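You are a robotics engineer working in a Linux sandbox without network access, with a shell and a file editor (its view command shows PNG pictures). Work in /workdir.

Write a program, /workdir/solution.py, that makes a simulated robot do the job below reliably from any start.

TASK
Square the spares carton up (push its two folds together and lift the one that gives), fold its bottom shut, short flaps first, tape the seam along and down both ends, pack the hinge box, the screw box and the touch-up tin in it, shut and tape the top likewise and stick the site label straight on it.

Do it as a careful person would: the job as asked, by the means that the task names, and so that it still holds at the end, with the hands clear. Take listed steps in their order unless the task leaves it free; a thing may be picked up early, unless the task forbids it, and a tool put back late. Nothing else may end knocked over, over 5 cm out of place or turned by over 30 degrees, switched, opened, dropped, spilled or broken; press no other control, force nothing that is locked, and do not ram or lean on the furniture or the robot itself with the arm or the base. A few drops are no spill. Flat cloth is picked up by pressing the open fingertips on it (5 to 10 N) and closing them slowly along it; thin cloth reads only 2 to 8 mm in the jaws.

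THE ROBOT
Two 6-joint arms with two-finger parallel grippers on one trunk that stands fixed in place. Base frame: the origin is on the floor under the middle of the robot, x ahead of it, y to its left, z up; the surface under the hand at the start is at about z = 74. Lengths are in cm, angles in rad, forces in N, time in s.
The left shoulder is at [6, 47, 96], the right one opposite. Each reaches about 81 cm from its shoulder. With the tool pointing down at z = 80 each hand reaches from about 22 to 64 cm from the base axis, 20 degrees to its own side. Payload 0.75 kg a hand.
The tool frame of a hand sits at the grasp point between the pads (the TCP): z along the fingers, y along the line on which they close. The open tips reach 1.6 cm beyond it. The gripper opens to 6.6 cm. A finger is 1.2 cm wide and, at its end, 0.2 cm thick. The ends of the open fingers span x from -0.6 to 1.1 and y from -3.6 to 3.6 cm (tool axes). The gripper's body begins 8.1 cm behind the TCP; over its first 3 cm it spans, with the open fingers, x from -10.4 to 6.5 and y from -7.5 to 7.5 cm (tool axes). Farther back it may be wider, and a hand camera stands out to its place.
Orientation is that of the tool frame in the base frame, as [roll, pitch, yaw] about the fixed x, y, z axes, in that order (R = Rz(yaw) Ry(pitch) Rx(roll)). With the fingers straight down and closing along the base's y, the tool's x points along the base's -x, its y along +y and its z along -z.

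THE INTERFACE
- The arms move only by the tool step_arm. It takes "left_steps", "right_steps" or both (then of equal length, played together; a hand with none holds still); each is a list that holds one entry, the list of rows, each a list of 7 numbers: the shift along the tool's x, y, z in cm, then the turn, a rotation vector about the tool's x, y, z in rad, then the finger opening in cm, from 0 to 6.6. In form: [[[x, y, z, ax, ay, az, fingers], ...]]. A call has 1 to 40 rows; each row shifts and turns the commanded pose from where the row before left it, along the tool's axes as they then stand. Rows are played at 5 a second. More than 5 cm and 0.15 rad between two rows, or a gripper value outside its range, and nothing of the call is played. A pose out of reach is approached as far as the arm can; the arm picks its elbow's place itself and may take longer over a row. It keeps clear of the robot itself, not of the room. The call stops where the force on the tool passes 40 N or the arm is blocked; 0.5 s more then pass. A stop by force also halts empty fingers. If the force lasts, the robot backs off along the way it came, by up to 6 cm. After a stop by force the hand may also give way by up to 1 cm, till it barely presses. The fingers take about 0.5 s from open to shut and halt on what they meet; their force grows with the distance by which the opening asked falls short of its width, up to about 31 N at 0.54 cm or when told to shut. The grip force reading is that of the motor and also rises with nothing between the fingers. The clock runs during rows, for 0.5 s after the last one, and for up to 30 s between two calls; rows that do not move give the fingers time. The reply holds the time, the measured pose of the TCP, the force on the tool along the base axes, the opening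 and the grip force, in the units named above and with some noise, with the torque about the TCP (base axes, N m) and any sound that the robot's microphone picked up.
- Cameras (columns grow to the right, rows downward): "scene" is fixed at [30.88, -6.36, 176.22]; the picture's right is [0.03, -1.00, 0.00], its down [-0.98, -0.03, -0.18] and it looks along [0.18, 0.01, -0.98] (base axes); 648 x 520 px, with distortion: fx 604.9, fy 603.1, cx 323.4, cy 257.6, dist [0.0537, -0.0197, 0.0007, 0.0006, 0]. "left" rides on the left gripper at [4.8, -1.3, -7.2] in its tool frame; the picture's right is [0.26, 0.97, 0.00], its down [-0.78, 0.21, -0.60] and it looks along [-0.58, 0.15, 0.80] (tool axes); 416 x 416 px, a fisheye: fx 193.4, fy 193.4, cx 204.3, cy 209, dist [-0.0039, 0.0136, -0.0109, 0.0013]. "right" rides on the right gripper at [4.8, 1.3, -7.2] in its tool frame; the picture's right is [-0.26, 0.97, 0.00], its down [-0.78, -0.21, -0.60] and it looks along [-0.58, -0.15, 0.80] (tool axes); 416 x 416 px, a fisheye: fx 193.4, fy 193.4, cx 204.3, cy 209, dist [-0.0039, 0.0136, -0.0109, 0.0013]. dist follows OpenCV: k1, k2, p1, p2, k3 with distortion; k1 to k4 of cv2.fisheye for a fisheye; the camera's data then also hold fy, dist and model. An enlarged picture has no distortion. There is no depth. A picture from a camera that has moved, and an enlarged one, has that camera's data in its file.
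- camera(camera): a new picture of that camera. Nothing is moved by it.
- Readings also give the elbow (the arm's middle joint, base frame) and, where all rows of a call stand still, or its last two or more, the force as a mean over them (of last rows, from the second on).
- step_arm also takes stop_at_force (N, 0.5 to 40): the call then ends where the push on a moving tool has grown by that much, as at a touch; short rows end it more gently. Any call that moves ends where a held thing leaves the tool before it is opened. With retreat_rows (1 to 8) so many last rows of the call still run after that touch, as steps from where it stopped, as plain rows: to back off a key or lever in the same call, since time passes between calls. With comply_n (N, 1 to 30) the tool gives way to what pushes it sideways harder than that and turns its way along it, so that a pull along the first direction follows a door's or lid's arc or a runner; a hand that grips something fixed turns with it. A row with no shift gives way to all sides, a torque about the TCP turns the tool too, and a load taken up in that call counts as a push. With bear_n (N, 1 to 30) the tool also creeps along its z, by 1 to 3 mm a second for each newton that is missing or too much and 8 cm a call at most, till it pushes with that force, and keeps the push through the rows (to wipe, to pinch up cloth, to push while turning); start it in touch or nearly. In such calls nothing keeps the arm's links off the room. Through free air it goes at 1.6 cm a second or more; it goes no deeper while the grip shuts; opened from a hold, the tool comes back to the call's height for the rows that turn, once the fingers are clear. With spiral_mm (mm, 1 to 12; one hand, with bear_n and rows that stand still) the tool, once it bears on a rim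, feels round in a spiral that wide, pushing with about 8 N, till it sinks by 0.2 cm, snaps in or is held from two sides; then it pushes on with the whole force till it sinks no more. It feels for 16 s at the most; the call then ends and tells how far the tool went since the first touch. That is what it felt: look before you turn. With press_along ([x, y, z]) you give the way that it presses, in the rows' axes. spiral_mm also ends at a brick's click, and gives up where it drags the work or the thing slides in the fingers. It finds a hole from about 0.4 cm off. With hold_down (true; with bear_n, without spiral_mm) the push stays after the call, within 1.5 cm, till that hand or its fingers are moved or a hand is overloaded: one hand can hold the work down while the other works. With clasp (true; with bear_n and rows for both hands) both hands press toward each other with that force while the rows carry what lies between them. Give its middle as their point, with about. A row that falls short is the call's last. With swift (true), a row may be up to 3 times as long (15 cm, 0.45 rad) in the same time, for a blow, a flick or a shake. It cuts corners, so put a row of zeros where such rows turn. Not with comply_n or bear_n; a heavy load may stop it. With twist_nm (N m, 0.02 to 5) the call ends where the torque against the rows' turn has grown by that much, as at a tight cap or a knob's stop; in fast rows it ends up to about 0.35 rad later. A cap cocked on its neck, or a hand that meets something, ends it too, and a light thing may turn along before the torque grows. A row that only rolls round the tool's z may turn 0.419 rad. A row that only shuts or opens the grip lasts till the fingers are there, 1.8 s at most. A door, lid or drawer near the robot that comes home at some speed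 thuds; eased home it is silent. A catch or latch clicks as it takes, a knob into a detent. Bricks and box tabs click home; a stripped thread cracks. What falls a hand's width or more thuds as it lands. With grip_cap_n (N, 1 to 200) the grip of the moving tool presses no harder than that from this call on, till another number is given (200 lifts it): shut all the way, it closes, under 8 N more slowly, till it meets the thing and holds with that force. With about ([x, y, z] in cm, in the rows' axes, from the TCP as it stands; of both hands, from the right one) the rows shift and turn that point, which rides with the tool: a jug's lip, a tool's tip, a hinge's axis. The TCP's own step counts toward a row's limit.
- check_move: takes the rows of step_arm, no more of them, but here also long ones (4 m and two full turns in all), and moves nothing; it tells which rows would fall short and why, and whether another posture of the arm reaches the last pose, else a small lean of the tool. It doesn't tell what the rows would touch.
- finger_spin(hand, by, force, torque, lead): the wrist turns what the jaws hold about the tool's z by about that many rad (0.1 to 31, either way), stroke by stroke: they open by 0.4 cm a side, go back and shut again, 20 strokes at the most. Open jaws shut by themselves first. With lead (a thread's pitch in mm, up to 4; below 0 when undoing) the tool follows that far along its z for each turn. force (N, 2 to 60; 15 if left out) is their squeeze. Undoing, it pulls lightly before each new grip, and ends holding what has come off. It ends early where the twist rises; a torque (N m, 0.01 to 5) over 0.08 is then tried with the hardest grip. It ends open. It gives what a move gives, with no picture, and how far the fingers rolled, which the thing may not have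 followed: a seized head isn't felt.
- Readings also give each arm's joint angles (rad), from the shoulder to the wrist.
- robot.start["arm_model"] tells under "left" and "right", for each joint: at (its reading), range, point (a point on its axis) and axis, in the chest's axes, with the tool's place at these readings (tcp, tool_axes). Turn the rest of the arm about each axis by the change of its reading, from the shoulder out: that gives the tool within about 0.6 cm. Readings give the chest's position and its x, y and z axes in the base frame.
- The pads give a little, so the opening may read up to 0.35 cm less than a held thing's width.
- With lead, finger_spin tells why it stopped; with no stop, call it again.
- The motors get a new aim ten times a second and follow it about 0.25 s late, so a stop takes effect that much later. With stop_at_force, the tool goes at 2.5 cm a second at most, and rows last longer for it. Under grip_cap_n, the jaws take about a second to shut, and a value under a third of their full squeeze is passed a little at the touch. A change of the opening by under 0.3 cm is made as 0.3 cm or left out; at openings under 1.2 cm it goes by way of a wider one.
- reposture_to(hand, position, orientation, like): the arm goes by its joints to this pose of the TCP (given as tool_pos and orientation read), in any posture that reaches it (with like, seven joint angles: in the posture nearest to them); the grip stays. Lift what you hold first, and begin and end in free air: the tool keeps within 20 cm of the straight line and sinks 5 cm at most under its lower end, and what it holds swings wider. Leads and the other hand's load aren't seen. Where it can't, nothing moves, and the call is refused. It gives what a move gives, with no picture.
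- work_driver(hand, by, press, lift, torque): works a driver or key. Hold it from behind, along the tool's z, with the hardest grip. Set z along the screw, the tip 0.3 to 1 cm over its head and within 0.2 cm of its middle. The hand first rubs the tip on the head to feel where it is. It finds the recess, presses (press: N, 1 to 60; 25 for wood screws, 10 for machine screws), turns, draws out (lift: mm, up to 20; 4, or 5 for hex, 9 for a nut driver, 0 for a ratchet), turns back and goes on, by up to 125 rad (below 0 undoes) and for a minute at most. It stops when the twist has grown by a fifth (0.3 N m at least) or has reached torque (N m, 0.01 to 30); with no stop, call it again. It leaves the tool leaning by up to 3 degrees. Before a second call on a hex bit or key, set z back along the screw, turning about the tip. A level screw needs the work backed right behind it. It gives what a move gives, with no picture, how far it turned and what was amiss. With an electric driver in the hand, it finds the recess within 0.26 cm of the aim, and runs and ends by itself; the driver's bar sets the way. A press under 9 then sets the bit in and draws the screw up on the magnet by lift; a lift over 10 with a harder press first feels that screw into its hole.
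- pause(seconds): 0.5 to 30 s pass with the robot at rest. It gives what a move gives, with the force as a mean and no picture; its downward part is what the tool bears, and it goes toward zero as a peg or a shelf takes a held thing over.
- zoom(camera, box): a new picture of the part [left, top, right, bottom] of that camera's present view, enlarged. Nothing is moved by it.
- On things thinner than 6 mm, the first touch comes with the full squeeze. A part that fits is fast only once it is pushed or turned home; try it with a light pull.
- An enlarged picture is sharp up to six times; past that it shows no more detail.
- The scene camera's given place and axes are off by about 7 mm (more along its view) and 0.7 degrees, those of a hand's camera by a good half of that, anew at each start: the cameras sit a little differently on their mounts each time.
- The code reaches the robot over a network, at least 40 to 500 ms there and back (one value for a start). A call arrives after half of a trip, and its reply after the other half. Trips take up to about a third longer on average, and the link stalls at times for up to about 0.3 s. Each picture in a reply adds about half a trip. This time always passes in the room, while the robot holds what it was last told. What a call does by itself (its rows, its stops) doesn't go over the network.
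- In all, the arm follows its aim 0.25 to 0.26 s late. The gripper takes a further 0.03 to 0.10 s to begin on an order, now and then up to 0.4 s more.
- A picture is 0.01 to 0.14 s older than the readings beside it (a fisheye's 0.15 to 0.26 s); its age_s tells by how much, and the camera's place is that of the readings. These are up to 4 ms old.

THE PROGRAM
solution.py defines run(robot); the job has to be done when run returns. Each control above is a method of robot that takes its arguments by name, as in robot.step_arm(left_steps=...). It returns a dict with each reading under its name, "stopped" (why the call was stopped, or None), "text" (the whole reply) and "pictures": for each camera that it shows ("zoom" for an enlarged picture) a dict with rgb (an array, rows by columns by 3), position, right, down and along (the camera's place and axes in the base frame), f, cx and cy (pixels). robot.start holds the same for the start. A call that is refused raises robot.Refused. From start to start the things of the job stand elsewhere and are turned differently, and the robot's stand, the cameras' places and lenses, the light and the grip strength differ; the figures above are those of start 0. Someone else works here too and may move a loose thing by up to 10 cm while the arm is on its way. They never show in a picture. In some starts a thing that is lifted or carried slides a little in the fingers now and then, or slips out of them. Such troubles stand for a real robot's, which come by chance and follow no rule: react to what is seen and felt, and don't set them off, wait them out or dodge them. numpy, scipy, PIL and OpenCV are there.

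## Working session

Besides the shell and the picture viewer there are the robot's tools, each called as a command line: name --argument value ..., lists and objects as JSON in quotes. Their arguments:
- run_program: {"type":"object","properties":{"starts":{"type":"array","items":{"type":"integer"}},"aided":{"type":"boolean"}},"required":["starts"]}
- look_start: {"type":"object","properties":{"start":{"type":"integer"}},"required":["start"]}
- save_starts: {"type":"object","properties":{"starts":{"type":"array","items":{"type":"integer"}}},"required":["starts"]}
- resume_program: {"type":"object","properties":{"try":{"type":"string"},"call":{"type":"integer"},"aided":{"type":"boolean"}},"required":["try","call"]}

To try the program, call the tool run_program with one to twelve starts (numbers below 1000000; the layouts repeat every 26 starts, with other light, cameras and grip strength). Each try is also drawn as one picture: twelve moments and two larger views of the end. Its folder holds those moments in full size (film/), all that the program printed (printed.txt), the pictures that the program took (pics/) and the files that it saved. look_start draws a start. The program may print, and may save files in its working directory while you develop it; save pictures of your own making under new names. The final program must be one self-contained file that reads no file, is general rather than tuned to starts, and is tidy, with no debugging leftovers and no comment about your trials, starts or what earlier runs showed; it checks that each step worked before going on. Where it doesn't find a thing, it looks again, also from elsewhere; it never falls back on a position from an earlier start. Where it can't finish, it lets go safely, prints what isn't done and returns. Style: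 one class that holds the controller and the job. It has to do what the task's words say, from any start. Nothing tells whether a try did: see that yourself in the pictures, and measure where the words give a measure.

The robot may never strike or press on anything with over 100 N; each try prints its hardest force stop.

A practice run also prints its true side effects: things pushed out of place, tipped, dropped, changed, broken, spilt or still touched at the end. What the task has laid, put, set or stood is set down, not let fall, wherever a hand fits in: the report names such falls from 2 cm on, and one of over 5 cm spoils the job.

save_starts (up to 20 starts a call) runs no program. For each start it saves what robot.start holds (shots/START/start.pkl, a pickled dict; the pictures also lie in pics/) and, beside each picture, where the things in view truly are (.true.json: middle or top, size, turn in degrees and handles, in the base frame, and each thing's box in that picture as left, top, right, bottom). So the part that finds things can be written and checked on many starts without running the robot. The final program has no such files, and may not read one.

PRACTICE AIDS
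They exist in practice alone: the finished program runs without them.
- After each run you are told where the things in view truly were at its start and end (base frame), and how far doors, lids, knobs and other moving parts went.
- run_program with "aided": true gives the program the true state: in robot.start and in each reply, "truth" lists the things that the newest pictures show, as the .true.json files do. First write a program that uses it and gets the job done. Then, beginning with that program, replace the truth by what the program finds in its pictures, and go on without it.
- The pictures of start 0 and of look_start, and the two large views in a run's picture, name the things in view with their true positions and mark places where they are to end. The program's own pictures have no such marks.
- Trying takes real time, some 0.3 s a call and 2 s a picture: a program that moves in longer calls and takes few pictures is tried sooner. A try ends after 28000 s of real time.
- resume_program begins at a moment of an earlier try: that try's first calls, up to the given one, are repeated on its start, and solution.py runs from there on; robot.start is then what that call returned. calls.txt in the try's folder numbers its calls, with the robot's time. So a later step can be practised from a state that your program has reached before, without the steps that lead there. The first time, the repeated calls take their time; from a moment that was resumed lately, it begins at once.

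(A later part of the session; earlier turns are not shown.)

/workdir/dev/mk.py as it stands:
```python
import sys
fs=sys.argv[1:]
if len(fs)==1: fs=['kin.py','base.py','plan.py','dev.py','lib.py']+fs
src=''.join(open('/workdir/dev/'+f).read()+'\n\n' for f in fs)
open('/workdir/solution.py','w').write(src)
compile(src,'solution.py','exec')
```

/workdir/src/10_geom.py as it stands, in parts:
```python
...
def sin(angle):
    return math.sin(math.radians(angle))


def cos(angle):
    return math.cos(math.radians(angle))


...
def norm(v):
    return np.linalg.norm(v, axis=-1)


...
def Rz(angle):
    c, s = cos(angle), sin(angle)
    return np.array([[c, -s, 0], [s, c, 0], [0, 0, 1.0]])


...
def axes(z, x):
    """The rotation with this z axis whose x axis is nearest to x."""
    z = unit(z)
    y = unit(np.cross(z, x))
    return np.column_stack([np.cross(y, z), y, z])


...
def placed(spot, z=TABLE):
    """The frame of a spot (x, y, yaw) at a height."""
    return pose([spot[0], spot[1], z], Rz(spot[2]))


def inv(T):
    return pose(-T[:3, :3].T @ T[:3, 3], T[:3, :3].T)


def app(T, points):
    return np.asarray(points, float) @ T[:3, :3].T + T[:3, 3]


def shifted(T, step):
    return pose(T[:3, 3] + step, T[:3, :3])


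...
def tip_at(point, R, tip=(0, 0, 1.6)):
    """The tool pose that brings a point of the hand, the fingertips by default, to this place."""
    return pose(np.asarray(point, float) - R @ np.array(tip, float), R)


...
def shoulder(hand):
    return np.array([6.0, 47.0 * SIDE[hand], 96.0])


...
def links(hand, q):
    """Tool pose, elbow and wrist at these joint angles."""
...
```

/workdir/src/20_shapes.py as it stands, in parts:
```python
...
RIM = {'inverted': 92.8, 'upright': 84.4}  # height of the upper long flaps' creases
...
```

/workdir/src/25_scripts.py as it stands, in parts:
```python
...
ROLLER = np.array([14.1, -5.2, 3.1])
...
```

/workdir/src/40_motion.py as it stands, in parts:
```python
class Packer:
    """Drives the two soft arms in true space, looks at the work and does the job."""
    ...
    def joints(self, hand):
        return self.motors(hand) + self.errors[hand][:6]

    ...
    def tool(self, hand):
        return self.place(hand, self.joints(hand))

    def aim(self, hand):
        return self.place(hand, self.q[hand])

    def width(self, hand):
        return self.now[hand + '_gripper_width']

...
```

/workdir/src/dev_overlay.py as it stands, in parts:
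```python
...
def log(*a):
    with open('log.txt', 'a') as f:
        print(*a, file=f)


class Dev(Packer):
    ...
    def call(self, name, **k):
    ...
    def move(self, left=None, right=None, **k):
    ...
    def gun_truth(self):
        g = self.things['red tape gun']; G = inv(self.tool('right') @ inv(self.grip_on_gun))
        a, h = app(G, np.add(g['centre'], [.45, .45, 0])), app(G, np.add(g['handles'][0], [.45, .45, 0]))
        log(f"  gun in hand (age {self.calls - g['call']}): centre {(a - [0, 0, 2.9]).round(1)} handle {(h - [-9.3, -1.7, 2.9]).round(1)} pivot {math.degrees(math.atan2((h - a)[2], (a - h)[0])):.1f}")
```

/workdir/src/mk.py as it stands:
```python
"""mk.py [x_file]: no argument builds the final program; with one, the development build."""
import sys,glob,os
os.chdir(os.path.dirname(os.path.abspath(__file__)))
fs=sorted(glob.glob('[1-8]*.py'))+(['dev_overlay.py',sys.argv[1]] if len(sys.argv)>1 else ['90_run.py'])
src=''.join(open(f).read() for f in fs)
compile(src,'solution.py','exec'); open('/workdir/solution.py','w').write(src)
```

View /workdir/runs/076_start26/film.png

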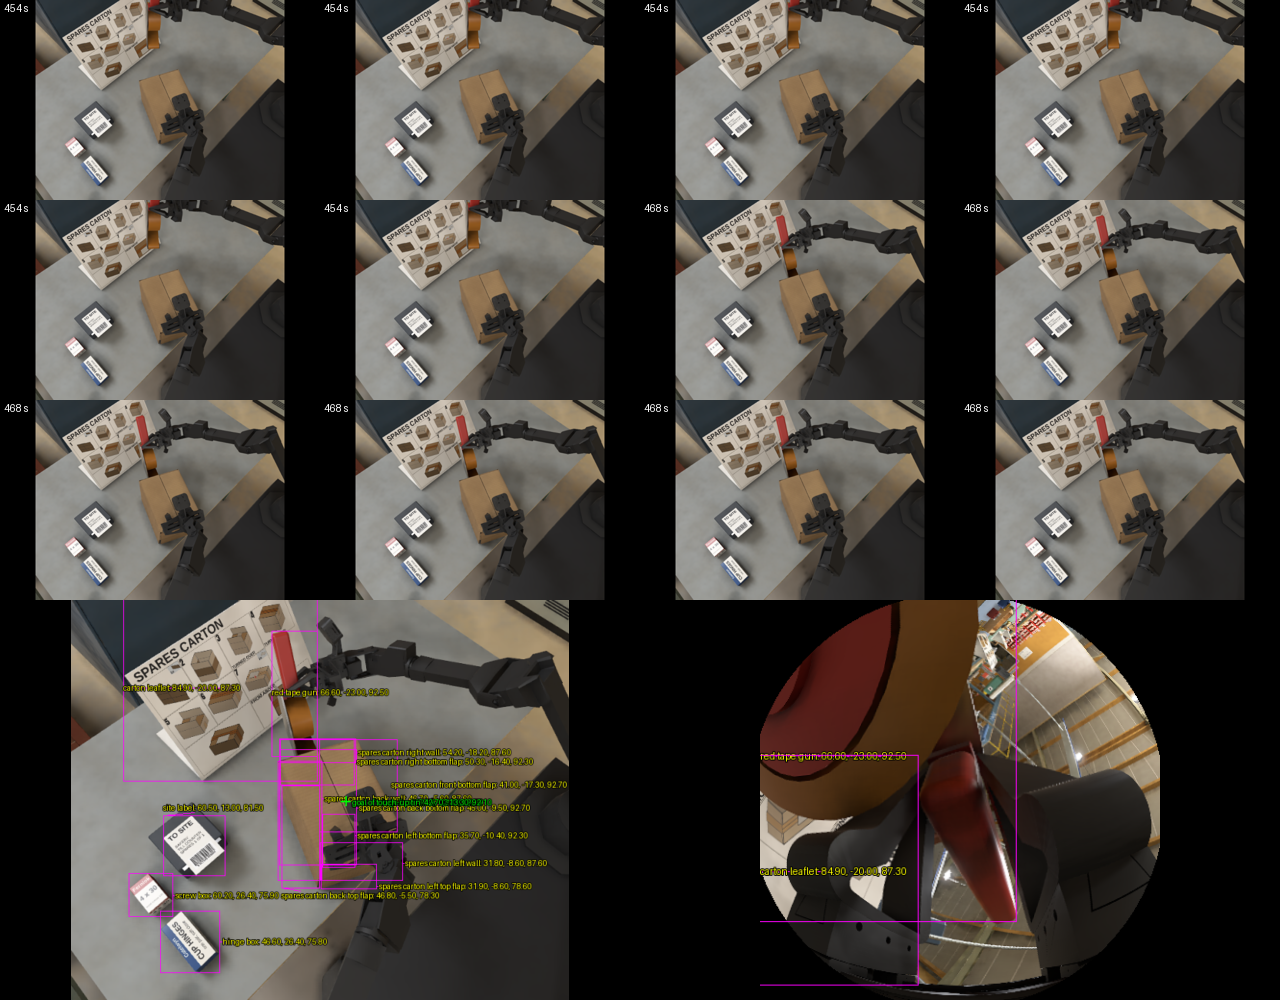

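```bash
cd /workdir/runs; for r in 070 071 072 075; do echo == $r; grep -v "^\[" ${r}_start26/log.txt | cut -c1-130 | head -42; done
```

```text
== 070
-13.6 -5 94 [0. 0. 0.] [-13.8   0.2  -5.2] 2.18 
-13.6 -5 94 [2. 0. 0.] [-13.6   0.2  -5.1] 2.18 
-13.6 -5 94 [4. 0. 0.] [-13.5   0.3  -5.1] 2.18 
-13.6 -5 94 [6. 0. 0.] [-13.4   0.3  -5.2] 2.18 
-13.6 -5 98 [0. 0. 0.] [-13.8   0.3  -5. ] 2.18 
-13.6 -5 98 [2. 0. 0.] [-13.5   0.3  -5. ] 2.18 
-13.6 -5 98 [4. 0. 0.] [-13.5   0.4  -5. ] 2.18 
-13.6 -5 98 [6. 0. 0.] [-13.5   0.3  -5. ] 2.18 
-13.6 -5 102 [0. 0. 0.] [-13.8   0.3  -4.9] 2.18 
-13.6 -5 102 [2. 0. 0.] [-13.5   0.3  -4.8] 2.18 
-13.6 -5 102 [4. 0. 0.] [-13.5   0.2  -4.8] 2.18 
  NOTE 208 heard: rip
-13.6 -5 102 [6. 0. 0.] [-13.5   0.2  -4.8] 2.18 heard: rip
-13.6 -6 102 [5. 0. 0.] [-13.5   0.2  -5.7] 2.18 
-13.6 -7 102 [5. 0. 0.] [-13.5   0.2  -7. ] 2.18 
-13.6 -8 102 [5. 0. 0.] [-13.5   0.2  -7.9] 2.18 
-13.6 -4 102 [5. 0. 0.] [-13.5   0.2  -4.2] 2.18 
-13.6 -3 102 [5. 0. 0.] [-13.5   0.2  -3.3] 2.18 
-13.6 -2 102 [5. 0. 0.] [-13.5   0.2  -2.3] 2.18 
-13.6 -1 102 [5. 0. 0.] [-13.5   0.2  -1.4] 2.18 
-13.6 0 102 [5. 0. 0.] [-13.5   0.2  -0.4] 2.18 
-13.8 2.3 102 [0. 0. 0.] [-14.    0.3   2. ] 2.18 
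-11.6 2.5 90 [0. 0. 0.] [-11.7   0.2   2.3] 2.18 
  NOTE 219 heard: snap, rip
-11.6 1.6 90 [-0. -0. -4.] [-11.8   0.2   1.5] 2.18 heard: snap, rip
-11 1.5 85 [-0. -0. -4.] [-11.7   0.4   1.4] 2.18 
-10 1.5 85 [-0. -0. -4.] [-10.7   0.4   1.5] 2.18 
-9 1.5 85 [-0. -0. -4.] [-9.5  0.4  1.5] 2.18 
  NOTE 223 heard: rip
-8 1.5 85 [-0. -0. -4.] [-8.5  0.4  1.5] 2.18 heard: rip
  NOTE 224 heard: rip
-7 1.5 85 [-0. -0. -4.] [-7.5  0.4  1.5] 2.18 heard: rip
-6 1.5 85 [-0. -0. -4.] [-6.5  0.4  1.5] 2.18 
  NOTE 226 heard: rip
-5 1.5 85 [-0. -0. -4.] [-5.5  0.4  1.5] 2.18 heard: rip
-4 1.5 85 [-0. -0. -4.] [-4.5  0.4  1.5] 2.18 
       T bbf=90 fbf=90 lbf=90 rbf=90 btf=-1 ftf=4 ltf=0 bw=92 lw=88 rw=88 | spares [39.3, -21.2, 87.6] y-23.0 t90 | inside [42.7, 
== 071
-5 95 4.5 0 -2 [-13.52   0.09  -5.05] 2.18 
  NOTE 200 heard: rip
-5 95 4.5 0 2 [-13.57   0.22  -5.09] 2.18 heard: rip
-3 95 4.5 -0.8 0 [-13.52  -0.67  -3.14] 2.18 
-3 95 4.5 0.8 0 [-13.45   0.92  -2.99] 2.18 
-3 95 4.5 -1.6 0 [-13.52  -1.48  -3.2 ] 2.18 
-3 95 4.5 1.6 0 [-13.48   1.71  -3.09] 2.18 
  NOTE 209 heard: rip
-1 108 2.0 0 0 [-13.53  -0.06  -1.25] 2.18 
-1 108 3.0 0 0 [-13.5   -0.02  -1.21] 2.18 
-1 108 4.0 0 0 [-13.51  -0.02  -1.21] 2.18 
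  NOTE 213 heard: rip
-1 108 5.0 0 0 [-13.4   -0.02  -1.11] 2.2 heard: rip
       T bbf=90 fbf=90 lbf=90 rbf=90 btf=-1 ltf=0 bw=92 lw=88 rw=88 | spares [39.3, -21.2, 87.6] y-23.0 t90 | inside [42.7, -13.3,
== 072
#### tape ('inverted',) t=430 cpu=0
  find gun  share [0.9] [ 51.4 -52.8   5.7] true [ 50.9 -53.3   5. ]
  tight tape:1608 r9sing=-0.1
FAILED RuntimeError('the work is out of reach') [('stage_', 1761), ('tape', 1608), ('play', 1696), ('play', 1169)]
       T bbf=90 fbf=90 lbf=90 rbf=90 btf=-1 ftf=4 ltf=0 bw=92 lw=88 rw=88 | spares [39.3, -21.2, 87.6] y-23.0 t90 | inside [42.7, 
== 075
-5 98 1.0 4 [-13.81   0.09  -5.16] 2.18 
-5 98 2.0 4 [-13.79   0.13  -5.17] 2.18 
-5 98 3.0 4 [-13.78   0.14  -5.17] 2.18 
-5 98 4.0 4 [-13.72   0.14  -5.16] 2.18 
-5 98 5.0 4 [-13.66   0.16  -5.15] 2.18 
-5 98 6.0 4 [-13.61   0.16  -5.12] 2.18 
-5 98 7.0 4 [-13.08  -0.08  -4.98] 2.23 
-5 98 8.0 4 [-12.9   -0.15  -4.95] 2.24 
  NOTE 206 heard: rip
-3 98 1.0 9 [-13.9    0.28  -3.23] 2.18 
-3 98 2.0 9 [-13.9    0.23  -3.22] 2.18 
-3 98 3.0 9 [-13.91   0.25  -3.23] 2.18 
-3 98 4.0 9 [-13.91   0.25  -3.23] 2.18 
-3 98 5.0 9 [-13.87   0.23  -3.21] 2.18 
  NOTE 212 heard: rip
-3 98 6.0 9 [-13.55   0.11  -3.15] 2.2 heard: rip
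-1 98 1.0 -4 [-13.54   0.06  -1.18] 2.18 
-1 98 2.0 -4 [-13.54   0.04  -1.22] 2.18 
-1 98 3.0 -4 [-13.55   0.06  -1.21] 2.18 
-1 98 4.0 -4 [-13.54   0.07  -1.25] 2.18 
  NOTE 218 heard: rip
-1 98 5.0 -4 [-13.47   0.04  -1.2 ] 2.18 heard: rip
  gun in hand (age 0): centre [ 0.2  0.1 -0.1] handle [ 0.2 -0.1  0.3] pivot 2.6
```

```bash
cd /workdir/src; grep -h "heard" ../runs/04[5-9]*/log.txt | cut -c1-160 | head -20; cat > x_tape.py <<'EOF'
def run(robot):
    b = Dev(robot, '/workdir/runs/069_start26/behind.pkl')
    rim = placed(b.spots['inverted'], RIM['inverted']); grip = b.grip_on_gun
    off = np.zeros(3)
    def go(e, z, slope, F, c=0, yaw=0, fix=(0, 1, 1)):
        b.heard = ''
        T = rim @ tip_at(np.array([e, c, z]) + off, Rz(yaw) @ axes(Y, -X * cos(slope) - Z * sin(slope)), ROLLER) @ grip
        Packer.move(b, right=T, push={'right': rim[:3, :3] @ F}, speed=6)
        p = app(inv(rim) @ b.tool('right') @ inv(grip), ROLLER)
        log(z, slope, F[0], yaw, p.round(2), b.width('right'), (np.array(b.now['right_force']) @ rim[:3, :3]).round(0), (b.joints('right') - b.q['right']) * 1000 // 1, b.heard)
        off[:] += (np.array([e, c, z]) - p) * fix * 0.8
        return b.heard
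    go(-15.5, -7, 122, 0 * X, fix=0); go(-15, -6, 122, 0 * X); go(-14.5, -5, 122, 0 * X); 
    for z, slope in ((-4.6, 122), (-2.8, 122), (-0.9, 122)):
        go(-13.9, z, slope, 0 * X)
        for f in (2, 3, 4, 5, 6, 7, 8):
            if go(-13.6, z, slope, f * X, fix=0): break
    b.call('camera', camera='right'); b.gun_truth(); b.call('camera', camera='scene')
EOF
python3 mk.py x_tape.py
```

```text
  NOTE 153 heard: rip
  NOTE 156 heard: rip
  NOTE 161 heard: rip
  NOTE 162 heard: rip
  NOTE 165 heard: rip
  NOTE 168 heard: rip
  NOTE 176 heard: rip, rip, rip, rip, rip
  NOTE 179 heard: rip
  NOTE 181 heard: rip
  NOTE 185 heard: rip | stopped in row 3 (right hand): the arm was blocked; the commanded pose is now the measured one
  NOTE 191 heard: snap
  NOTE 179 heard: rip
  NOTE 180 heard: rip
  NOTE 182 heard: rip
  NOTE 195 heard: snap
```

resume_program --try "069_start26" --call 196 --aided true

```text
start 26: the program crashed; ended at 461 s after 4 calls; force stops 1, the hardest at 40 N; side effects: site carton back bottom is still touched; site carton front bottom is still touched; site tape gun is still touched; picture: runs/077_start26/film.png
truly, at the start (base frame, cm): spares carton middle [50.0, -11.5, 74.2], turned -90.0 degrees; hinge box middle [45.9, 22.0, 75.8], turned -91.0 degrees; spares carton inside top [45.5, -11.5, 82.8], turned -90.0 degrees; screw box middle [46.3, 9.3, 75.9], turned -115.0 degrees; touch-up tin middle [33.6, 8.6, 76.0], turned -113.0 degrees; site label middle [60.5, 13.0, 81.5], turned -90.0 degrees; spares carton back bottom flap middle [40.6, -28.5, 75.2], turned to 0.0 degrees (shut 90.0, open 0.0); spares carton back wall middle [50.0, -28.5, 75.2], turned to 178.0 degrees (shut 90.0, open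 0.0); spares carton front bottom flap middle [40.6, -11.5, 74.2], turned to 0.0 degrees (shut 90.0, open 0.0); spares carton left bottom flap middle [41.0, -8.0, 74.9], turned to 0.0 degrees (shut 90.0, open 0.0); spares carton left wall middle [50.0, -8.0, 74.9], turned to 2.0 degrees (shut 90.0, open 0.0); spares carton back top flap middle [59.4, -28.5, 75.2], turned to 0.0 degrees (shut 90.0, open 0.0); spares carton front top flap middle [59.4, -11.5, 74.2], turned to 0.0 degrees (shut 90.0, open 0.0); spares carton left top flap middle [59.0, -8.0, 74.9], turned to 0.0 degrees (shut 90.0, open 0.0); label feeder middle [63.1, 13.0, 77.7], turned -90.0 degrees; red tape gun middle [50.9, -53.3, 76.9], turned 5.0 degrees
truly, at the end (base frame, cm): spares carton middle [39.3, -21.3, 87.6], turned -23.0 degrees; hinge box middle [46.6, 26.4, 75.8], turned 0.0 degrees; spares carton inside top [42.7, -13.3, 92.1], turned -23.0 degrees; screw box middle [60.2, 26.4, 75.9], turned -90.0 degrees; site label middle [60.5, 13.0, 81.5], turned -90.0 degrees; spares carton left bottom flap middle [35.7, -10.4, 92.3], turned to 89.7 degrees (shut 90.0, open 0.0); red tape gun middle [67.2, -23.6, 93.6], turned 156.0 degrees; spares carton back bottom flap middle [45.0, -9.5, 92.7], turned to 89.5 degrees (shut 90.0, open 0.0); spares carton front bottom flap middle [41.0, -17.3, 92.7], turned to 90.0 degrees (shut 90.0, open 0.0); spares carton left wall middle [31.9, -8.6, 87.6], turned to 87.8 degrees (shut 90.0, open 0.0); spares carton back wall middle [46.8, -5.6, 87.6], turned to 92.2 degrees (shut 90.0, open 0.0); spares carton right bottom flap middle [50.3, -16.4, 92.3], turned to 89.7 degrees (shut 90.0, open 0.0); spares carton left top flap middle [31.9, -8.6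, 78.6], turned to 0.1 degrees (shut 90.0, open 0.0); spares carton back top flap middle [46.8, -5.5, 78.3], turned to -1.2 degrees (shut 90.0, open 0.0); carton leaflet middle [84.9, -20.0, 87.3], turned -90.0 degrees; label feeder middle [63.1, 13.0, 77.7], turned -90.0 degrees
truly, parts that move: spares carton back bottom flap turns from 90 (shut) to 0 (open) degrees: 0 at the start, 0 to 90.3 on the way, 89.5 at the end; spares carton back wall turns from 90 (shut) to 0 (open) degrees: 178 at the start, 92.1 to 178 on the way, 92.2 at the end; spares carton front bottom flap turns from 90 (shut) to 0 (open) degrees: 0 at the start, 0 to 90.3 on the way, 90 at the end; spares carton left bottom flap turns from 90 (shut) to 0 (open) degrees: 0 at the start, 0 to 90 on the way, 89.7 at the end; spares carton left wall turns from 90 (shut) to 0 (open) degrees: 2 at the start, 2 to 87.9 on the way, 87.8 at the end; spares carton back top flap turns from 90 (shut) to 0 (open) degrees: 0 at the start, -1.3 to 0 on the way, -1.2 at the end; spares carton front top flap turns from 90 (shut) to 0 (open) degrees: 0 at the start, 0 to 0 on the way, 0 at the end; spares carton left top flap turns from 90 (shut) to 0 (open) degrees: 0 at the start, 0 to 0.1 on the way, 0.1 at the end
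Traceback (most recent call last):
  File "solution.py", line 1810, in run
    go(-13.9, z, slope, 0 * X)
    ~~^^^^^^^^^^^^^^^^^^^^^^^^
  File "solution.py", line 1803, in go
    Packer.move(b, right=T, push={'right': rim[:3, :3] @ F}, speed=6)
    ~~~~~~~~~~~^^^^^^^^^^^^^^^^^^^^^^^^^^^^^^^^^^^^^^^^^^^^^^^^^^^^^^
  File "solution.py", line 996, in move
    raise RuntimeError('a move ended early: ' + (reply['stopped'] or 'out of reach'))
RuntimeError: a move ended early: stopped in row 1 (right hand): the force on the tool passed its limit at 40 N (the readings are from after the stop); the commanded pose is now the measured one
```

```bash
cd /workdir; cat runs/077_start26/log.txt | cut -c1-200
```

```text
-7 122 0.0 0 [-15.64   0.44  -7.  ] 2.18 [10.  5. -3.] [-9.  0. -1. -8.  7.  7.] 
-6 122 0.0 0 [-14.91   0.39  -7.62] 2.18 [-18. -10. -12.] [ -4.  29.  -5. -12.  -3.   8.] 
-5 122 0.0 0 [-14.06   0.2   -7.62] 2.18 [-29. -17. -20.] [-4. 75. -7. -8.  3.  4.] 
  NOTE 200 stopped in row 1 (right hand): the force on the tool passed its limit at 40 N (the readings are from after the stop); the commanded pose is now the measured one
```

```bash
cd /workdir/runs/077_start26; ls . film pics; tail -8 calls.txt; cat ../069_start26/log.txt | cut -c1-170 | head -40
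```

```text
.:
calls.txt
film
film.png
log.txt
printed.txt
solution.py

film:
00_454s.png
01_454s.png
02_454s.png
03_454s.png
04_454s.png
05_454s.png
06_461s.png
07_461s.png
08_461s.png
09_461s.png
10_461s.png
11_461s.png
193 443.2 s step_arm
194 445.6 s step_arm
195 454.4 s step_arm
196 456.2 s step_arm
197 458.4 s step_arm
198 459.3 s step_arm
199 460.3 s step_arm
200 461.1 s step_arm
[190] hover:1476 R p[ 48.  -54.6  86.1] e[-0.2  0.1 -0.2] F[-7.  1.  1.] w5.48
  find gun  share [0.8 0.8] [ 51.5 -52.8   5.8] true [ 50.9 -53.3   5. ]
[192] take_gun:1585 R p[ 48.2 -55.   76.3] e[-0.  -0.1  0. ] F[ 1. -0.  2.] w5.48
[193] take_gun:1585 R p[ 48.2 -55.   76.3] e[-0.  -0.1 -0. ] F[ 4. -2. 10.] w2.18
[194] take_gun:1593 R p[ 48.2 -54.9  90.2] e[-0.  -0.  -0.1] F[ 2. -1. -8.] w2.18
[-3.45 -1.85  2.25]
[196]  R p[ 61.  -19.5 103.1] e[-0.2  0.3 -0.3] F[10.  2. -7.] w2.18
== behind call 196 t 456
-13.6 -5 [0. 0. 0.] [-13.8   0.3  -5.2] 2.18 
-13.6 -5 [2. 0. 0.] [-13.7   0.1  -5.1] 2.18 
-13.6 -5 [3. 0. 0.] [-13.6   0.2  -5.1] 2.18 
-13.6 -5 [4. 0. 0.] [-13.6   0.2  -5.1] 2.18 
-13.6 -5 [5. 0. 0.] [-13.5   0.2  -5.1] 2.18 
-13.6 -5 [6. 0. 0.] [-13.5   0.1  -5.1] 2.18 
-13.6 -5 [7. 0. 0.] [-13.2   0.   -5.1] 2.2 
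-13.6 -5 [8. 0. 0.] [-12.7  -0.2  -5. ] 2.26 
-13.6 -5 [9. 0. 0.] [-12.3  -0.3  -5. ] 2.27 
-13.6 -6 [10.  0.  0.] [-11.7  -0.3  -5.8] 2.32 
-13.6 -7 [10.  0.  0.] [-11.6  -0.3  -6.8] 2.32 
-13.6 -8 [10.  0.  0.] [-11.5  -0.3  -7.7] 2.33 
-13.6 -5 [10.  0.  0.] [-11.5  -0.5  -5.2] 2.33 
-13.6 -4 [10.  0.  0.] [-11.5  -0.5  -4.3] 2.33 
-13.6 -3 [10.  0.  0.] [-11.5  -0.5  -3.3] 2.33 
-13.6 -2 [10.  0.  0.] [-11.5  -0.6  -2.3] 2.33 
-13.6 -1 [10.  0.  0.] [-11.5  -0.6  -1.4] 2.33 
-13.6 0 [10.  0.  0.] [-11.5  -0.5  -0.4] 2.33 
-13.439230484541326 0.8999999999999999 [ 3.46  0.   -2.  ] [-12.2  -0.2   0.3] 2.28 
-13.0 1.3392304845413263 [ 2.    0.   -3.46] [-12.6   0.2   0.6] 2.23 
-12.4 1.5 [ 0.  0. -4.] [-13.2   0.5   0.4] 2.18 
-11 1.5 [-0. -0. -4.] [-12.7   1.    1.1] 2.18 
  NOTE 219 heard: rip
-10 1.5 [-0. -0. -4.] [-12.7   1.2   1.1] 2.18 heard: rip
-9 1.5 [-0. -0. -4.] [-12.3   1.4   1.1] 2.21 
-8 1.5 [-0. -0. -4.] [-11.5   1.4   1.2] 2.26 
-7 1.5 [-0. -0. -4.] [-10.3   1.2   1.6] 2.32 
  NOTE 223 heard: rip
-6 1.5 [-0. -0. -4.] [-6.7  0.4  1.9] 2.18 heard: rip
  NOTE 224 heard: rip
-5 1.5 [-0. -0. -4.] [-5.7  0.3  1.9] 2.18 heard: rip
-4 1.5 [-0. -0. -4.] [-4.6  0.4  1.9] 2.18 ls: cannot access 'pics': No such file or directory
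```

View /workdir/runs/077_start26/film.png

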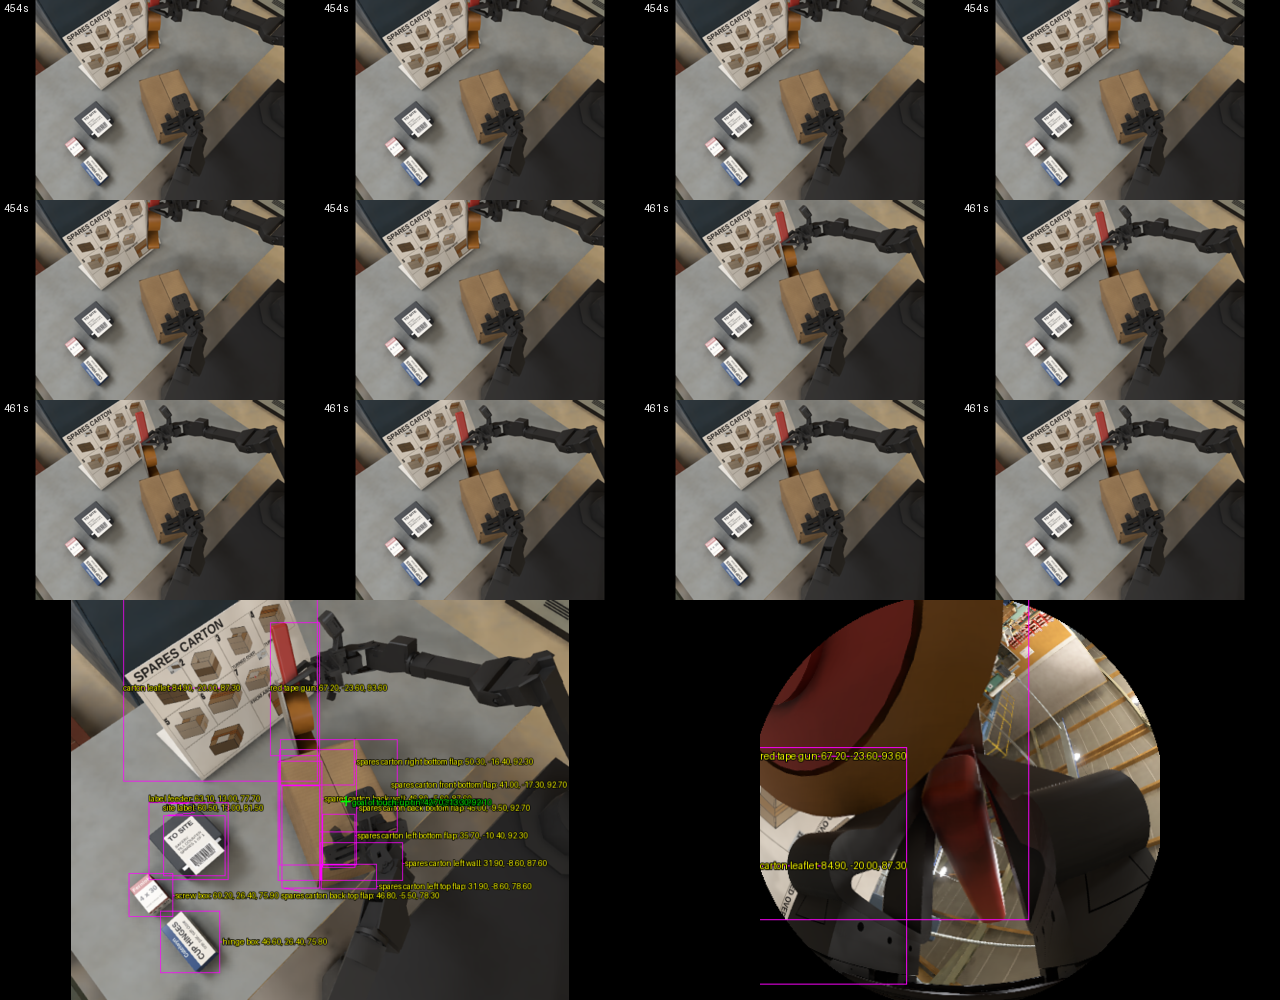

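```bash
cd /workdir/src; cat > x_tape.py <<'EOF'
def run(robot):
    b = Dev(robot, '/workdir/runs/069_start26/behind.pkl')
    T0 = b.aim('right'); w = links('right', b.q['right'])[2] - shoulder('right'); r0 = norm(w[:2]); u = np.r_[w[:2] / r0, 0]
    def go(r, z):
        Packer.move(b, right=shifted(T0, (r - r0) * u + z * Z), speed=6)
        log(r, z, b.q['right'][1:3], (b.tool('right') - b.aim('right'))[:3, 3].round(1), np.round([np.dot(b.now['right_force'], u), b.now['right_force'][2]]), (b.joints('right') - b.q['right']) * 1000 // 1)
    try:
        for r in (48, 50, 52, 53.5, 55):
            go(r, 1); go(r, 2); go(r, 3.5); go(r, 5)
    except RuntimeError as e:
        log(e)
        for i in range(3):
            go(54 - 3 * i, 0)
EOF
python3 mk.py x_tape.py
```

```text
(no output)
```

resume_program --try "069_start26" --call 196

```text
start 26: the program ran to its end; ended at 477 s after 20 calls; force stops 0; side effects: site carton back bottom is still touched; site carton front bottom is still touched; site tape gun is still touched; picture: runs/078_start26/film.png
truly, at the start (base frame, cm): spares carton middle [50.0, -11.5, 74.2], turned -90.0 degrees; hinge box middle [45.9, 22.0, 75.8], turned -91.0 degrees; spares carton inside top [45.5, -11.5, 82.8], turned -90.0 degrees; screw box middle [46.3, 9.3, 75.9], turned -115.0 degrees; touch-up tin middle [33.6, 8.6, 76.0], turned -113.0 degrees; site label middle [60.5, 13.0, 81.5], turned -90.0 degrees; spares carton back bottom flap middle [40.6, -28.5, 75.2], turned to 0.0 degrees (shut 90.0, open 0.0); spares carton back wall middle [50.0, -28.5, 75.2], turned to 178.0 degrees (shut 90.0, open 0.0); spares carton front bottom flap middle [40.6, -11.5, 74.2], turned to 0.0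 degrees (shut 90.0, open 0.0); spares carton left bottom flap middle [41.0, -8.0, 74.9], turned to 0.0 degrees (shut 90.0, open 0.0); spares carton left wall middle [50.0, -8.0, 74.9], turned to 2.0 degrees (shut 90.0, open 0.0); spares carton back top flap middle [59.4, -28.5, 75.2], turned to 0.0 degrees (shut 90.0, open 0.0); spares carton front top flap middle [59.4, -11.5, 74.2], turned to 0.0 degrees (shut 90.0, open 0.0); spares carton left top flap middle [59.0, -8.0, 74.9], turned to 0.0 degrees (shut 90.0, open 0.0); label feeder middle [63.1, 13.0, 77.7], turned -90.0 degrees; red tape gun middle [50.9, -53.3, 76.9], turned 5.0 degrees
truly, at the end (base frame, cm): spares carton middle [39.3, -21.2, 87.6], turned -23.0 degrees; hinge box middle [46.6, 26.4, 75.8], turned 0.0 degrees; spares carton inside top [42.7, -13.3, 92.1], turned -23.0 degrees; screw box middle [60.2, 26.4, 75.9], turned -90.0 degrees; site label middle [60.5, 13.0, 81.5], turned -90.0 degrees; spares carton left bottom flap middle [35.7, -10.4, 92.3], turned to 90.0 degrees (shut 90.0, open 0.0); red tape gun middle [69.2, -20.5, 104.5], turned 73.0 degrees; spares carton back bottom flap middle [45.0, -9.5, 92.7], turned to 90.3 degrees (shut 90.0, open 0.0); spares carton front bottom flap middle [41.0, -17.3, 92.7], turned to 90.3 degrees (shut 90.0, open 0.0); spares carton left wall middle [31.8, -8.5, 87.6], turned to 87.9 degrees (shut 90.0, open 0.0); spares carton back wall middle [46.7, -5.5, 87.6], turned to 92.1 degrees (shut 90.0, open 0.0); spares carton right bottom flap middle [50.3, -16.4, 92.3], turned to 90.0 degrees (shut 90.0, open 0.0); spares carton left top flap middle [31.8, -8.5, 78.6], turned to 0.1 degrees (shut 90.0, open 0.0); spares carton back top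 flap middle [46.8, -5.5, 78.3], turned to -1.2 degrees (shut 90.0, open 0.0); spares carton right wall middle [54.2, -18.2, 87.6], turned to 87.9 degrees (shut 90.0, open 0.0); carton leaflet middle [84.9, -20.0, 87.3], turned -90.0 degrees
truly, parts that move: spares carton back bottom flap turns from 90 (shut) to 0 (open) degrees: 0 at the start, 0 to 90.3 on the way, 90.3 at the end; spares carton back wall turns from 90 (shut) to 0 (open) degrees: 178 at the start, 92.1 to 178 on the way, 92.1 at the end; spares carton front bottom flap turns from 90 (shut) to 0 (open) degrees: 0 at the start, 0 to 90.3 on the way, 90.3 at the end; spares carton left bottom flap turns from 90 (shut) to 0 (open) degrees: 0 at the start, 0 to 90 on the way, 90 at the end; spares carton left wall turns from 90 (shut) to 0 (open) degrees: 2 at the start, 2 to 87.9 on the way, 87.9 at the end; spares carton back top flap turns from 90 (shut) to 0 (open) degrees: 0 at the start, -1.3 to 0 on the way, -1.2 at the end; spares carton front top flap turns from 90 (shut) to 0 (open) degrees: 0 at the start, 0 to 0 on the way, 0 at the end; spares carton left top flap turns from 90 (shut) to 0 (open) degrees: 0 at the start, 0 to 0.1 on the way, 0.1 at the end
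```

```bash
cd /workdir; cat runs/078_start26/log.txt | cut -c1-200
```

```text
48 1 [0.58 1.48] [-0.1  0.  -0.5] [ 5. -8.] [ -1.   5.   1. -11.   3.  11.]
48 2 [0.57 1.47] [ 0.1 -0.  -0.2] [ 1. -9.] [ -2.   3.  -7. -14.  -3.  14.]
48 3.5 [0.55 1.45] [ 0. -0.  0.] [ 3. -9.] [ -2.   0.  -5. -10.   0.  13.]
48 5 [0.53 1.43] [ 0.1  0.  -0.3] [ 2. -8.] [-2.  7. -6. -8.  4.  6.]
50 1 [0.65 1.36] [ 0.  -0.1 -0. ] [-9. -4.] [-2. -2.  0. -6. -2.  2.]
50 2 [0.63 1.35] [ 0.  -0.  -0.3] [ 1. -8.] [ -2.   5.  -5. -11.   3.  10.]
50 3.5 [0.61 1.34] [ 0.1 -0.1 -0.1] [ 3. -9.] [ -3.   5. -11. -15.   1.  14.]
50 5 [0.59 1.31] [ 0.1 -0.1 -0.2] [ 2. -8.] [ -4.   8. -11. -12.   5.  13.]
52 1 [0.71 1.24] [ 0.1 -0.2 -0. ] [-9. -3.] [ -4.   1.  -8. -14.  -1.  13.]
52 2 [0.7  1.23] [ 0.1 -0.1 -0.4] [ 1. -8.] [-4. 10. -8. -5.  6.  8.]
52 3.5 [0.68 1.21] [ 0.1 -0.1 -0.4] [ 2. -8.] [-3.  7. -4. -6.  1.  3.]
52 5 [0.66 1.19] [ 0.1 -0.1 -0.3] [ 0. -8.] [-4.  7. -6. -5.  6.  5.]
53.5 1 [0.77 1.14] [ 0.1 -0.2 -0.2] [-10.  -3.] [-4. -2.  6. -1. -4. -2.]
53.5 2 [0.76 1.12] [ 0.2 -0.1 -0.4] [ 2. -8.] [ -3.   8.  -8. -11.  -2.  14.]
53.5 3.5 [0.74 1.1 ] [ 0.1 -0.1 -0.4] [ 2. -8.] [ -3.  10. -12. -11.   5.  13.]
53.5 5 [0.72 1.08] [ 0.2 -0.1 -0.3] [ 2. -8.] [ -4.   9. -13. -14.   1.  15.]
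55 1 [0.83 1.02] [ 0.1 -0.2 -0.1] [-11.  -3.] [-4. -1. -1. -7. -2.  5.]
55 2 [0.82 1.01] [ 0.1 -0.2 -0.5] [ 2. -9.] [-4.  5.  3. -2.  1.  3.]
55 3.5 [0.8  0.99] [ 0.2 -0.2 -0.3] [ 3. -9.] [-3.  4. -2. -5. -3.  6.]
55 5 [0.79 0.96] [ 0.2 -0.1 -0.4] [ 2. -8.] [-3.  8. -6. -5.  0.  8.]
```

```bash
cd /workdir/src; cat > x_tape.py <<'EOF'
def run(robot):
    b = Dev(robot, '/workdir/runs/069_start26/behind.pkl')
    T0 = b.aim('right'); w = links('right', b.q['right'])[2] - shoulder('right'); r0 = norm(w[:2]); u = np.r_[w[:2] / r0, 0]
    log(r0, u, b.q['right'])
    def go(r, z):
        Packer.move(b, right=shifted(T0, (r - r0) * u + z * Z), speed=6)
        log(r, z, b.q['right'][:3], (b.tool('right') - b.aim('right'))[:3, 3].round(1), np.round([np.dot(b.now['right_force'], u), b.now['right_force'][2]]), (b.joints('right') - b.q['right']) * 1000 // 1)
    try:
        for r, z in ((53, -3), (53, -7), (55, -2), (55, -4), (55, -7), (56.5, 0), (58, 0)):
            go(r, z); go(r, z + 1); go(r, z + 2)
    except RuntimeError as e:
        log(e)
        b.call('camera', camera='scene')
EOF
python3 mk.py x_tape.py
```

```text
(no output)
```

resume_program --try "069_start26" --call 196

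```text
start 26: the program ran to its end; ended at 479 s after 21 calls; force stops 0; side effects: site carton back bottom is still touched; site carton front bottom is still touched; site tape gun is still touched; picture: runs/079_start26/film.png
truly, at the start (base frame, cm): spares carton middle [50.0, -11.5, 74.2], turned -90.0 degrees; hinge box middle [45.9, 22.0, 75.8], turned -91.0 degrees; spares carton inside top [45.5, -11.5, 82.8], turned -90.0 degrees; screw box middle [46.3, 9.3, 75.9], turned -115.0 degrees; touch-up tin middle [33.6, 8.6, 76.0], turned -113.0 degrees; site label middle [60.5, 13.0, 81.5], turned -90.0 degrees; spares carton back bottom flap middle [40.6, -28.5, 75.2], turned to 0.0 degrees (shut 90.0, open 0.0); spares carton back wall middle [50.0, -28.5, 75.2], turned to 178.0 degrees (shut 90.0, open 0.0); spares carton front bottom flap middle [40.6, -11.5, 74.2], turned to 0.0 degrees (shut 90.0, open 0.0); spares carton left bottom flap middle [41.0, -8.0, 74.9], turned to 0.0 degrees (shut 90.0, open 0.0); spares carton left wall middle [50.0, -8.0, 74.9], turned to 2.0 degrees (shut 90.0, open 0.0); spares carton back top flap middle [59.4, -28.5, 75.2], turned to 0.0 degrees (shut 90.0, open 0.0); spares carton front top flap middle [59.4, -11.5, 74.2], turned to 0.0 degrees (shut 90.0, open 0.0); spares carton left top flap middle [59.0, -8.0, 74.9], turned to 0.0 degrees (shut 90.0, open 0.0); label feeder middle [63.1, 13.0, 77.7], turned -90.0 degrees; red tape gun middle [50.9, -53.3, 76.9], turned 5.0 degrees
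truly, at the end (base frame, cm): spares carton middle [39.3, -21.2, 87.6], turned -23.0 degrees; hinge box middle [46.6, 26.4, 75.8], turned 0.0 degrees; spares carton inside top [42.7, -13.3, 92.1], turned -23.0 degrees; screw box middle [60.2, 26.4, 75.9], turned -90.0 degrees; site label middle [60.5, 13.0, 81.5], turned -90.0 degrees; spares carton left bottom flap middle [35.7, -10.4, 92.3], turned to 90.0 degrees (shut 90.0, open 0.0); red tape gun middle [72.3, -19.9, 100.5], turned 95.0 degrees; spares carton back bottom flap middle [45.0, -9.5, 92.7], turned to 90.3 degrees (shut 90.0, open 0.0); spares carton front bottom flap middle [41.0, -17.3, 92.7], turned to 90.3 degrees (shut 90.0, open 0.0); spares carton left wall middle [31.8, -8.5, 87.6], turned to 87.9 degrees (shut 90.0, open 0.0); spares carton back wall middle [46.7, -5.5, 87.6], turned to 92.1 degrees (shut 90.0, open 0.0); spares carton right bottom flap middle [50.3, -16.4, 92.3], turned to 90.0 degrees (shut 90.0, open 0.0); spares carton left top flap middle [31.8, -8.5, 78.6], turned to 0.1 degrees (shut 90.0, open 0.0); spares carton back top flap middle [46.8, -5.5, 78.3], turned to -1.2 degrees (shut 90.0, open 0.0); spares carton right wall middle [54.2, -18.2, 87.6], turned to 87.9 degrees (shut 90.0, open 0.0); carton leaflet middle [84.9, -20.0, 87.3], turned -90.0 degrees
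truly, parts that move: spares carton back bottom flap turns from 90 (shut) to 0 (open) degrees: 0 at the start, 0 to 90.3 on the way, 90.3 at the end; spares carton back wall turns from 90 (shut) to 0 (open) degrees: 178 at the start, 92.1 to 178 on the way, 92.1 at the end; spares carton front bottom flap turns from 90 (shut) to 0 (open) degrees: 0 at the start, 0 to 90.3 on the way, 90.3 at the end; spares carton left bottom flap turns from 90 (shut) to 0 (open) degrees: 0 at the start, 0 to 90 on the way, 90 at the end; spares carton left wall turns from 90 (shut) to 0 (open) degrees: 2 at the start, 2 to 87.9 on the way, 87.9 at the end; spares carton back top flap turns from 90 (shut) to 0 (open) degrees: 0 at the start, -1.3 to 0 on the way, -1.2 at the end; spares carton front top flap turns from 90 (shut) to 0 (open) degrees: 0 at the start, 0 to 0 on the way, 0 at the end; spares carton left top flap turns from 90 (shut) to 0 (open) degrees: 0 at the start, 0 to 0.1 on the way, 0.1 at the end
```

```bash
cd /workdir; cat runs/079_start26/log.txt | cut -c1-200
```

```text
48.157888920074505 [0.98 0.19 0.  ] [ 0.19  0.6   1.48  1.89  1.05 -2.16]
53 -3 [0.19 0.81 1.2 ] [-0.  -0.  -0.2] [-10.  -3.] [-1.  2. -3. -7.  2.  7.]
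53 -2 [0.19 0.79 1.2 ] [ 0.2 -0.1 -0.2] [ 1. -8.] [-2.  5. -7. -8. -4. 10.]
53 -1 [0.19 0.78 1.19] [ 0.1 -0.1 -0.2] [ 1. -9.] [ -2.   4.  -5. -11.  -1.  10.]
53 -7 [0.19 0.88 1.21] [ 0.1 -0.1  0. ] [ 2. -3.] [ -2.  -1.  -5. -10.  -5.   5.]
53 -6 [0.19 0.86 1.21] [-0.  -0.  -0.4] [ 6. -9.] [ -2.   5.  -5. -16.   0.  20.]
53 -5 [0.19 0.84 1.21] [ 0.  -0.1 -0.3] [ 3. -9.] [ -2.   3.  -4. -16.  -3.  16.]
55 -2 [0.19 0.87 1.05] [ 0.1 -0.  -0.1] [-6. -3.] [ -2.   8. -17. -16.   4.  19.]
55 -1 [0.19 0.85 1.04] [ 0.3 -0.1 -1.2] [  8. -11.] [ -3.  22. -11. -10.  -3.  17.]
55 0 [0.19 0.84 1.03] [ 0.3 -0.  -2.1] [ 10. -12.] [ -3.  35. -10.  -8.   2.  11.]
55 -4 [0.19 0.9  1.06] [ 0.  -0.1  0. ] [ 1. -2.] [ -3.   0.  -5. -11.   2.   9.]
55 -3 [0.19 0.88 1.06] [ 0.  -0.  -1.1] [  8. -11.] [ -3.  17.  -7. -15.   4.  16.]
55 -2 [0.19 0.87 1.05] [ 0.1 -0.  -2. ] [ 10. -12.] [-3. 31. -5. -7.  4.  7.]
55 -7 [0.19 0.95 1.07] [ 0.  -0.1  0. ] [ 2. -2.] [ -3.  -4.  -1. -13.  -4.  10.]
55 -6 [0.19 0.93 1.07] [ 0.  -0.1 -1.1] [ 12. -12.] [-3. 15. -1. -5.  0.  8.]
55 -5 [0.19 0.92 1.07] [-0.  -0.1 -2.4] [ 10. -14.] [ -3.  34.  -2. -12.   2.   9.]
56.5 0 [0.19 0.91 0.9 ] [ 0.3 -0.1 -2.7] [  7. -10.] [-3. 42. -7. -7.  2.  9.]
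56.5 1 [0.19 0.9  0.89] [ 0.4 -0.  -3.7] [ 31. -15.] [ -2.  53.  -4. -12.  -2.  11.]
56.5 2 [0.19 0.89 0.87] [ 0.5 -0.  -4.6] [ 25. -17.] [-2. 64.  2. -8. -2.  6.]
58 0 [0.19 0.99 0.74] [ 0.1 -0.1 -0.2] [-14.  -4.] [ -3.  11. -17. -10.   3.  13.]
58 1 [0.19 0.98 0.72] [ 0.3 -0.1 -1.2] [  5. -10.] [-3. 19. -8. -9. -3.  7.]
58 2 [0.19 0.98 0.71] [ 0.3 -0.1 -1.5] [  7. -10.] [ -3.  31. -21. -11.   1.  15.]
```

```bash
cd /workdir/src; cat > x_tape.py <<'EOF'
def run(robot):
    b = Dev(robot, '/workdir/runs/069_start26/behind.pkl')
    rim = placed(b.spots['inverted'], RIM['inverted']); grip = b.grip_on_gun
    off = np.zeros(3)
    def go(e, z, slope, F, c=0, yaw=0, fix=(0, 1, 1)):
        b.heard = ''
        T = rim @ tip_at(np.array([e, c, z]) + off, Rz(yaw) @ axes(Y, -X * cos(slope) - Z * sin(slope)), ROLLER) @ grip
        Packer.move(b, right=T, push={'right': rim[:3, :3] @ F}, speed=6)
        p = app(inv(rim) @ b.tool('right') @ inv(grip), ROLLER)
        log(z, slope, F[0], p.round(2), b.width('right'), b.now['right_grasp_force'], round(norm((links('right', b.q['right'])[2] - shoulder('right'))[:2]), 1), (b.joints('right') - b.q['right']) * 1000 // 1, b.heard)
        off[:] += (np.array([e, c, z]) - p) * fix * 0.8
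        return b.heard
    go(-15.5, -9, 110, 0 * X, fix=0); go(-14.5, -8, 110, 0 * X); go(-13.6, -8, 110, 7 * X, fix=0)
    for z in (-7.5, -7, -6.5, -6, -5.5, -5, -4.5):
        if go(-13.6, z, 110, 7 * X, fix=0): break
    for z in (-2.8, -0.9):
        go(-13.9, z, 110, 0 * X)
        for f in (3, 4, 5, 6, 7, 8):
            if go(-13.6, z, 110, f * X, fix=0): break
    b.call('camera', camera='right'); b.call('camera', camera='scene')
EOF
python3 mk.py x_tape.py
```

```text
(no output)
```

resume_program --try "069_start26" --call 196

```text
start 26: the program ran to its end; ended at 479 s after 26 calls; force stops 0; side effects: site carton back bottom is still touched; site carton front bottom is still touched; site tape gun is still touched; picture: runs/080_start26/film.png
truly, at the start (base frame, cm): spares carton middle [50.0, -11.5, 74.2], turned -90.0 degrees; hinge box middle [45.9, 22.0, 75.8], turned -91.0 degrees; spares carton inside top [45.5, -11.5, 82.8], turned -90.0 degrees; screw box middle [46.3, 9.3, 75.9], turned -115.0 degrees; touch-up tin middle [33.6, 8.6, 76.0], turned -113.0 degrees; site label middle [60.5, 13.0, 81.5], turned -90.0 degrees; spares carton back bottom flap middle [40.6, -28.5, 75.2], turned to 0.0 degrees (shut 90.0, open 0.0); spares carton back wall middle [50.0, -28.5, 75.2], turned to 178.0 degrees (shut 90.0, open 0.0); spares carton front bottom flap middle [40.6, -11.5, 74.2], turned to 0.0 degrees (shut 90.0, open 0.0); spares carton left bottom flap middle [41.0, -8.0, 74.9], turned to 0.0 degrees (shut 90.0, open 0.0); spares carton left wall middle [50.0, -8.0, 74.9], turned to 2.0 degrees (shut 90.0, open 0.0); spares carton back top flap middle [59.4, -28.5, 75.2], turned to 0.0 degrees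 (shut 90.0, open 0.0); spares carton front top flap middle [59.4, -11.5, 74.2], turned to 0.0 degrees (shut 90.0, open 0.0); spares carton left top flap middle [59.0, -8.0, 74.9], turned to 0.0 degrees (shut 90.0, open 0.0); label feeder middle [63.1, 13.0, 77.7], turned -90.0 degrees; red tape gun middle [50.9, -53.3, 76.9], turned 5.0 degrees
truly, at the end (base frame, cm): spares carton middle [39.3, -21.2, 87.6], turned -23.0 degrees; hinge box middle [46.6, 26.4, 75.8], turned 0.0 degrees; spares carton inside top [42.7, -13.3, 92.1], turned -23.0 degrees; screw box middle [60.2, 26.4, 75.9], turned -90.0 degrees; site label middle [60.5, 13.0, 81.5], turned -90.0 degrees; spares carton left bottom flap middle [35.7, -10.4, 92.3], turned to 90.0 degrees (shut 90.0, open 0.0); red tape gun middle [64.1, -21.6, 103.1], turned 135.0 degrees; spares carton back bottom flap middle [45.0, -9.5, 92.7], turned to 90.3 degrees (shut 90.0, open 0.0); spares carton front bottom flap middle [41.0, -17.3, 92.7], turned to 90.3 degrees (shut 90.0, open 0.0); spares carton left wall middle [31.8, -8.5, 87.6], turned to 87.9 degrees (shut 90.0, open 0.0); spares carton back wall middle [46.7, -5.5, 87.6], turned to 92.1 degrees (shut 90.0, open 0.0); spares carton right bottom flap middle [50.3, -16.4, 92.3], turned to 90.0 degrees (shut 90.0, open 0.0); spares carton left top flap middle [31.8, -8.5, 78.6], turned to 0.1 degrees (shut 90.0, open 0.0); spares carton back top flap middle [46.8, -5.4, 78.3], turned to -1.2 degrees (shut 90.0, open 0.0); spares carton right wall middle [54.2, -18.2, 87.6], turned to 87.9 degrees (shut 90.0, open 0.0); carton leaflet middle [84.9, -20.0, 87.3], turned -90.0 degrees
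truly, parts that move: spares carton back bottom flap turns from 90 (shut) to 0 (open) degrees: 0 at the start, 0 to 90.3 on the way, 90.3 at the end; spares carton back wall turns from 90 (shut) to 0 (open) degrees: 178 at the start, 92.1 to 178 on the way, 92.1 at the end; spares carton front bottom flap turns from 90 (shut) to 0 (open) degrees: 0 at the start, 0 to 90.3 on the way, 90.3 at the end; spares carton left bottom flap turns from 90 (shut) to 0 (open) degrees: 0 at the start, 0 to 90 on the way, 90 at the end; spares carton left wall turns from 90 (shut) to 0 (open) degrees: 2 at the start, 2 to 87.9 on the way, 87.9 at the end; spares carton back top flap turns from 90 (shut) to 0 (open) degrees: 0 at the start, -1.3 to 0 on the way, -1.2 at the end; spares carton front top flap turns from 90 (shut) to 0 (open) degrees: 0 at the start, 0 to 0 on the way, 0 at the end; spares carton left top flap turns from 90 (shut) to 0 (open) degrees: 0 at the start, 0 to 0.1 on the way, 0.1 at the end
```

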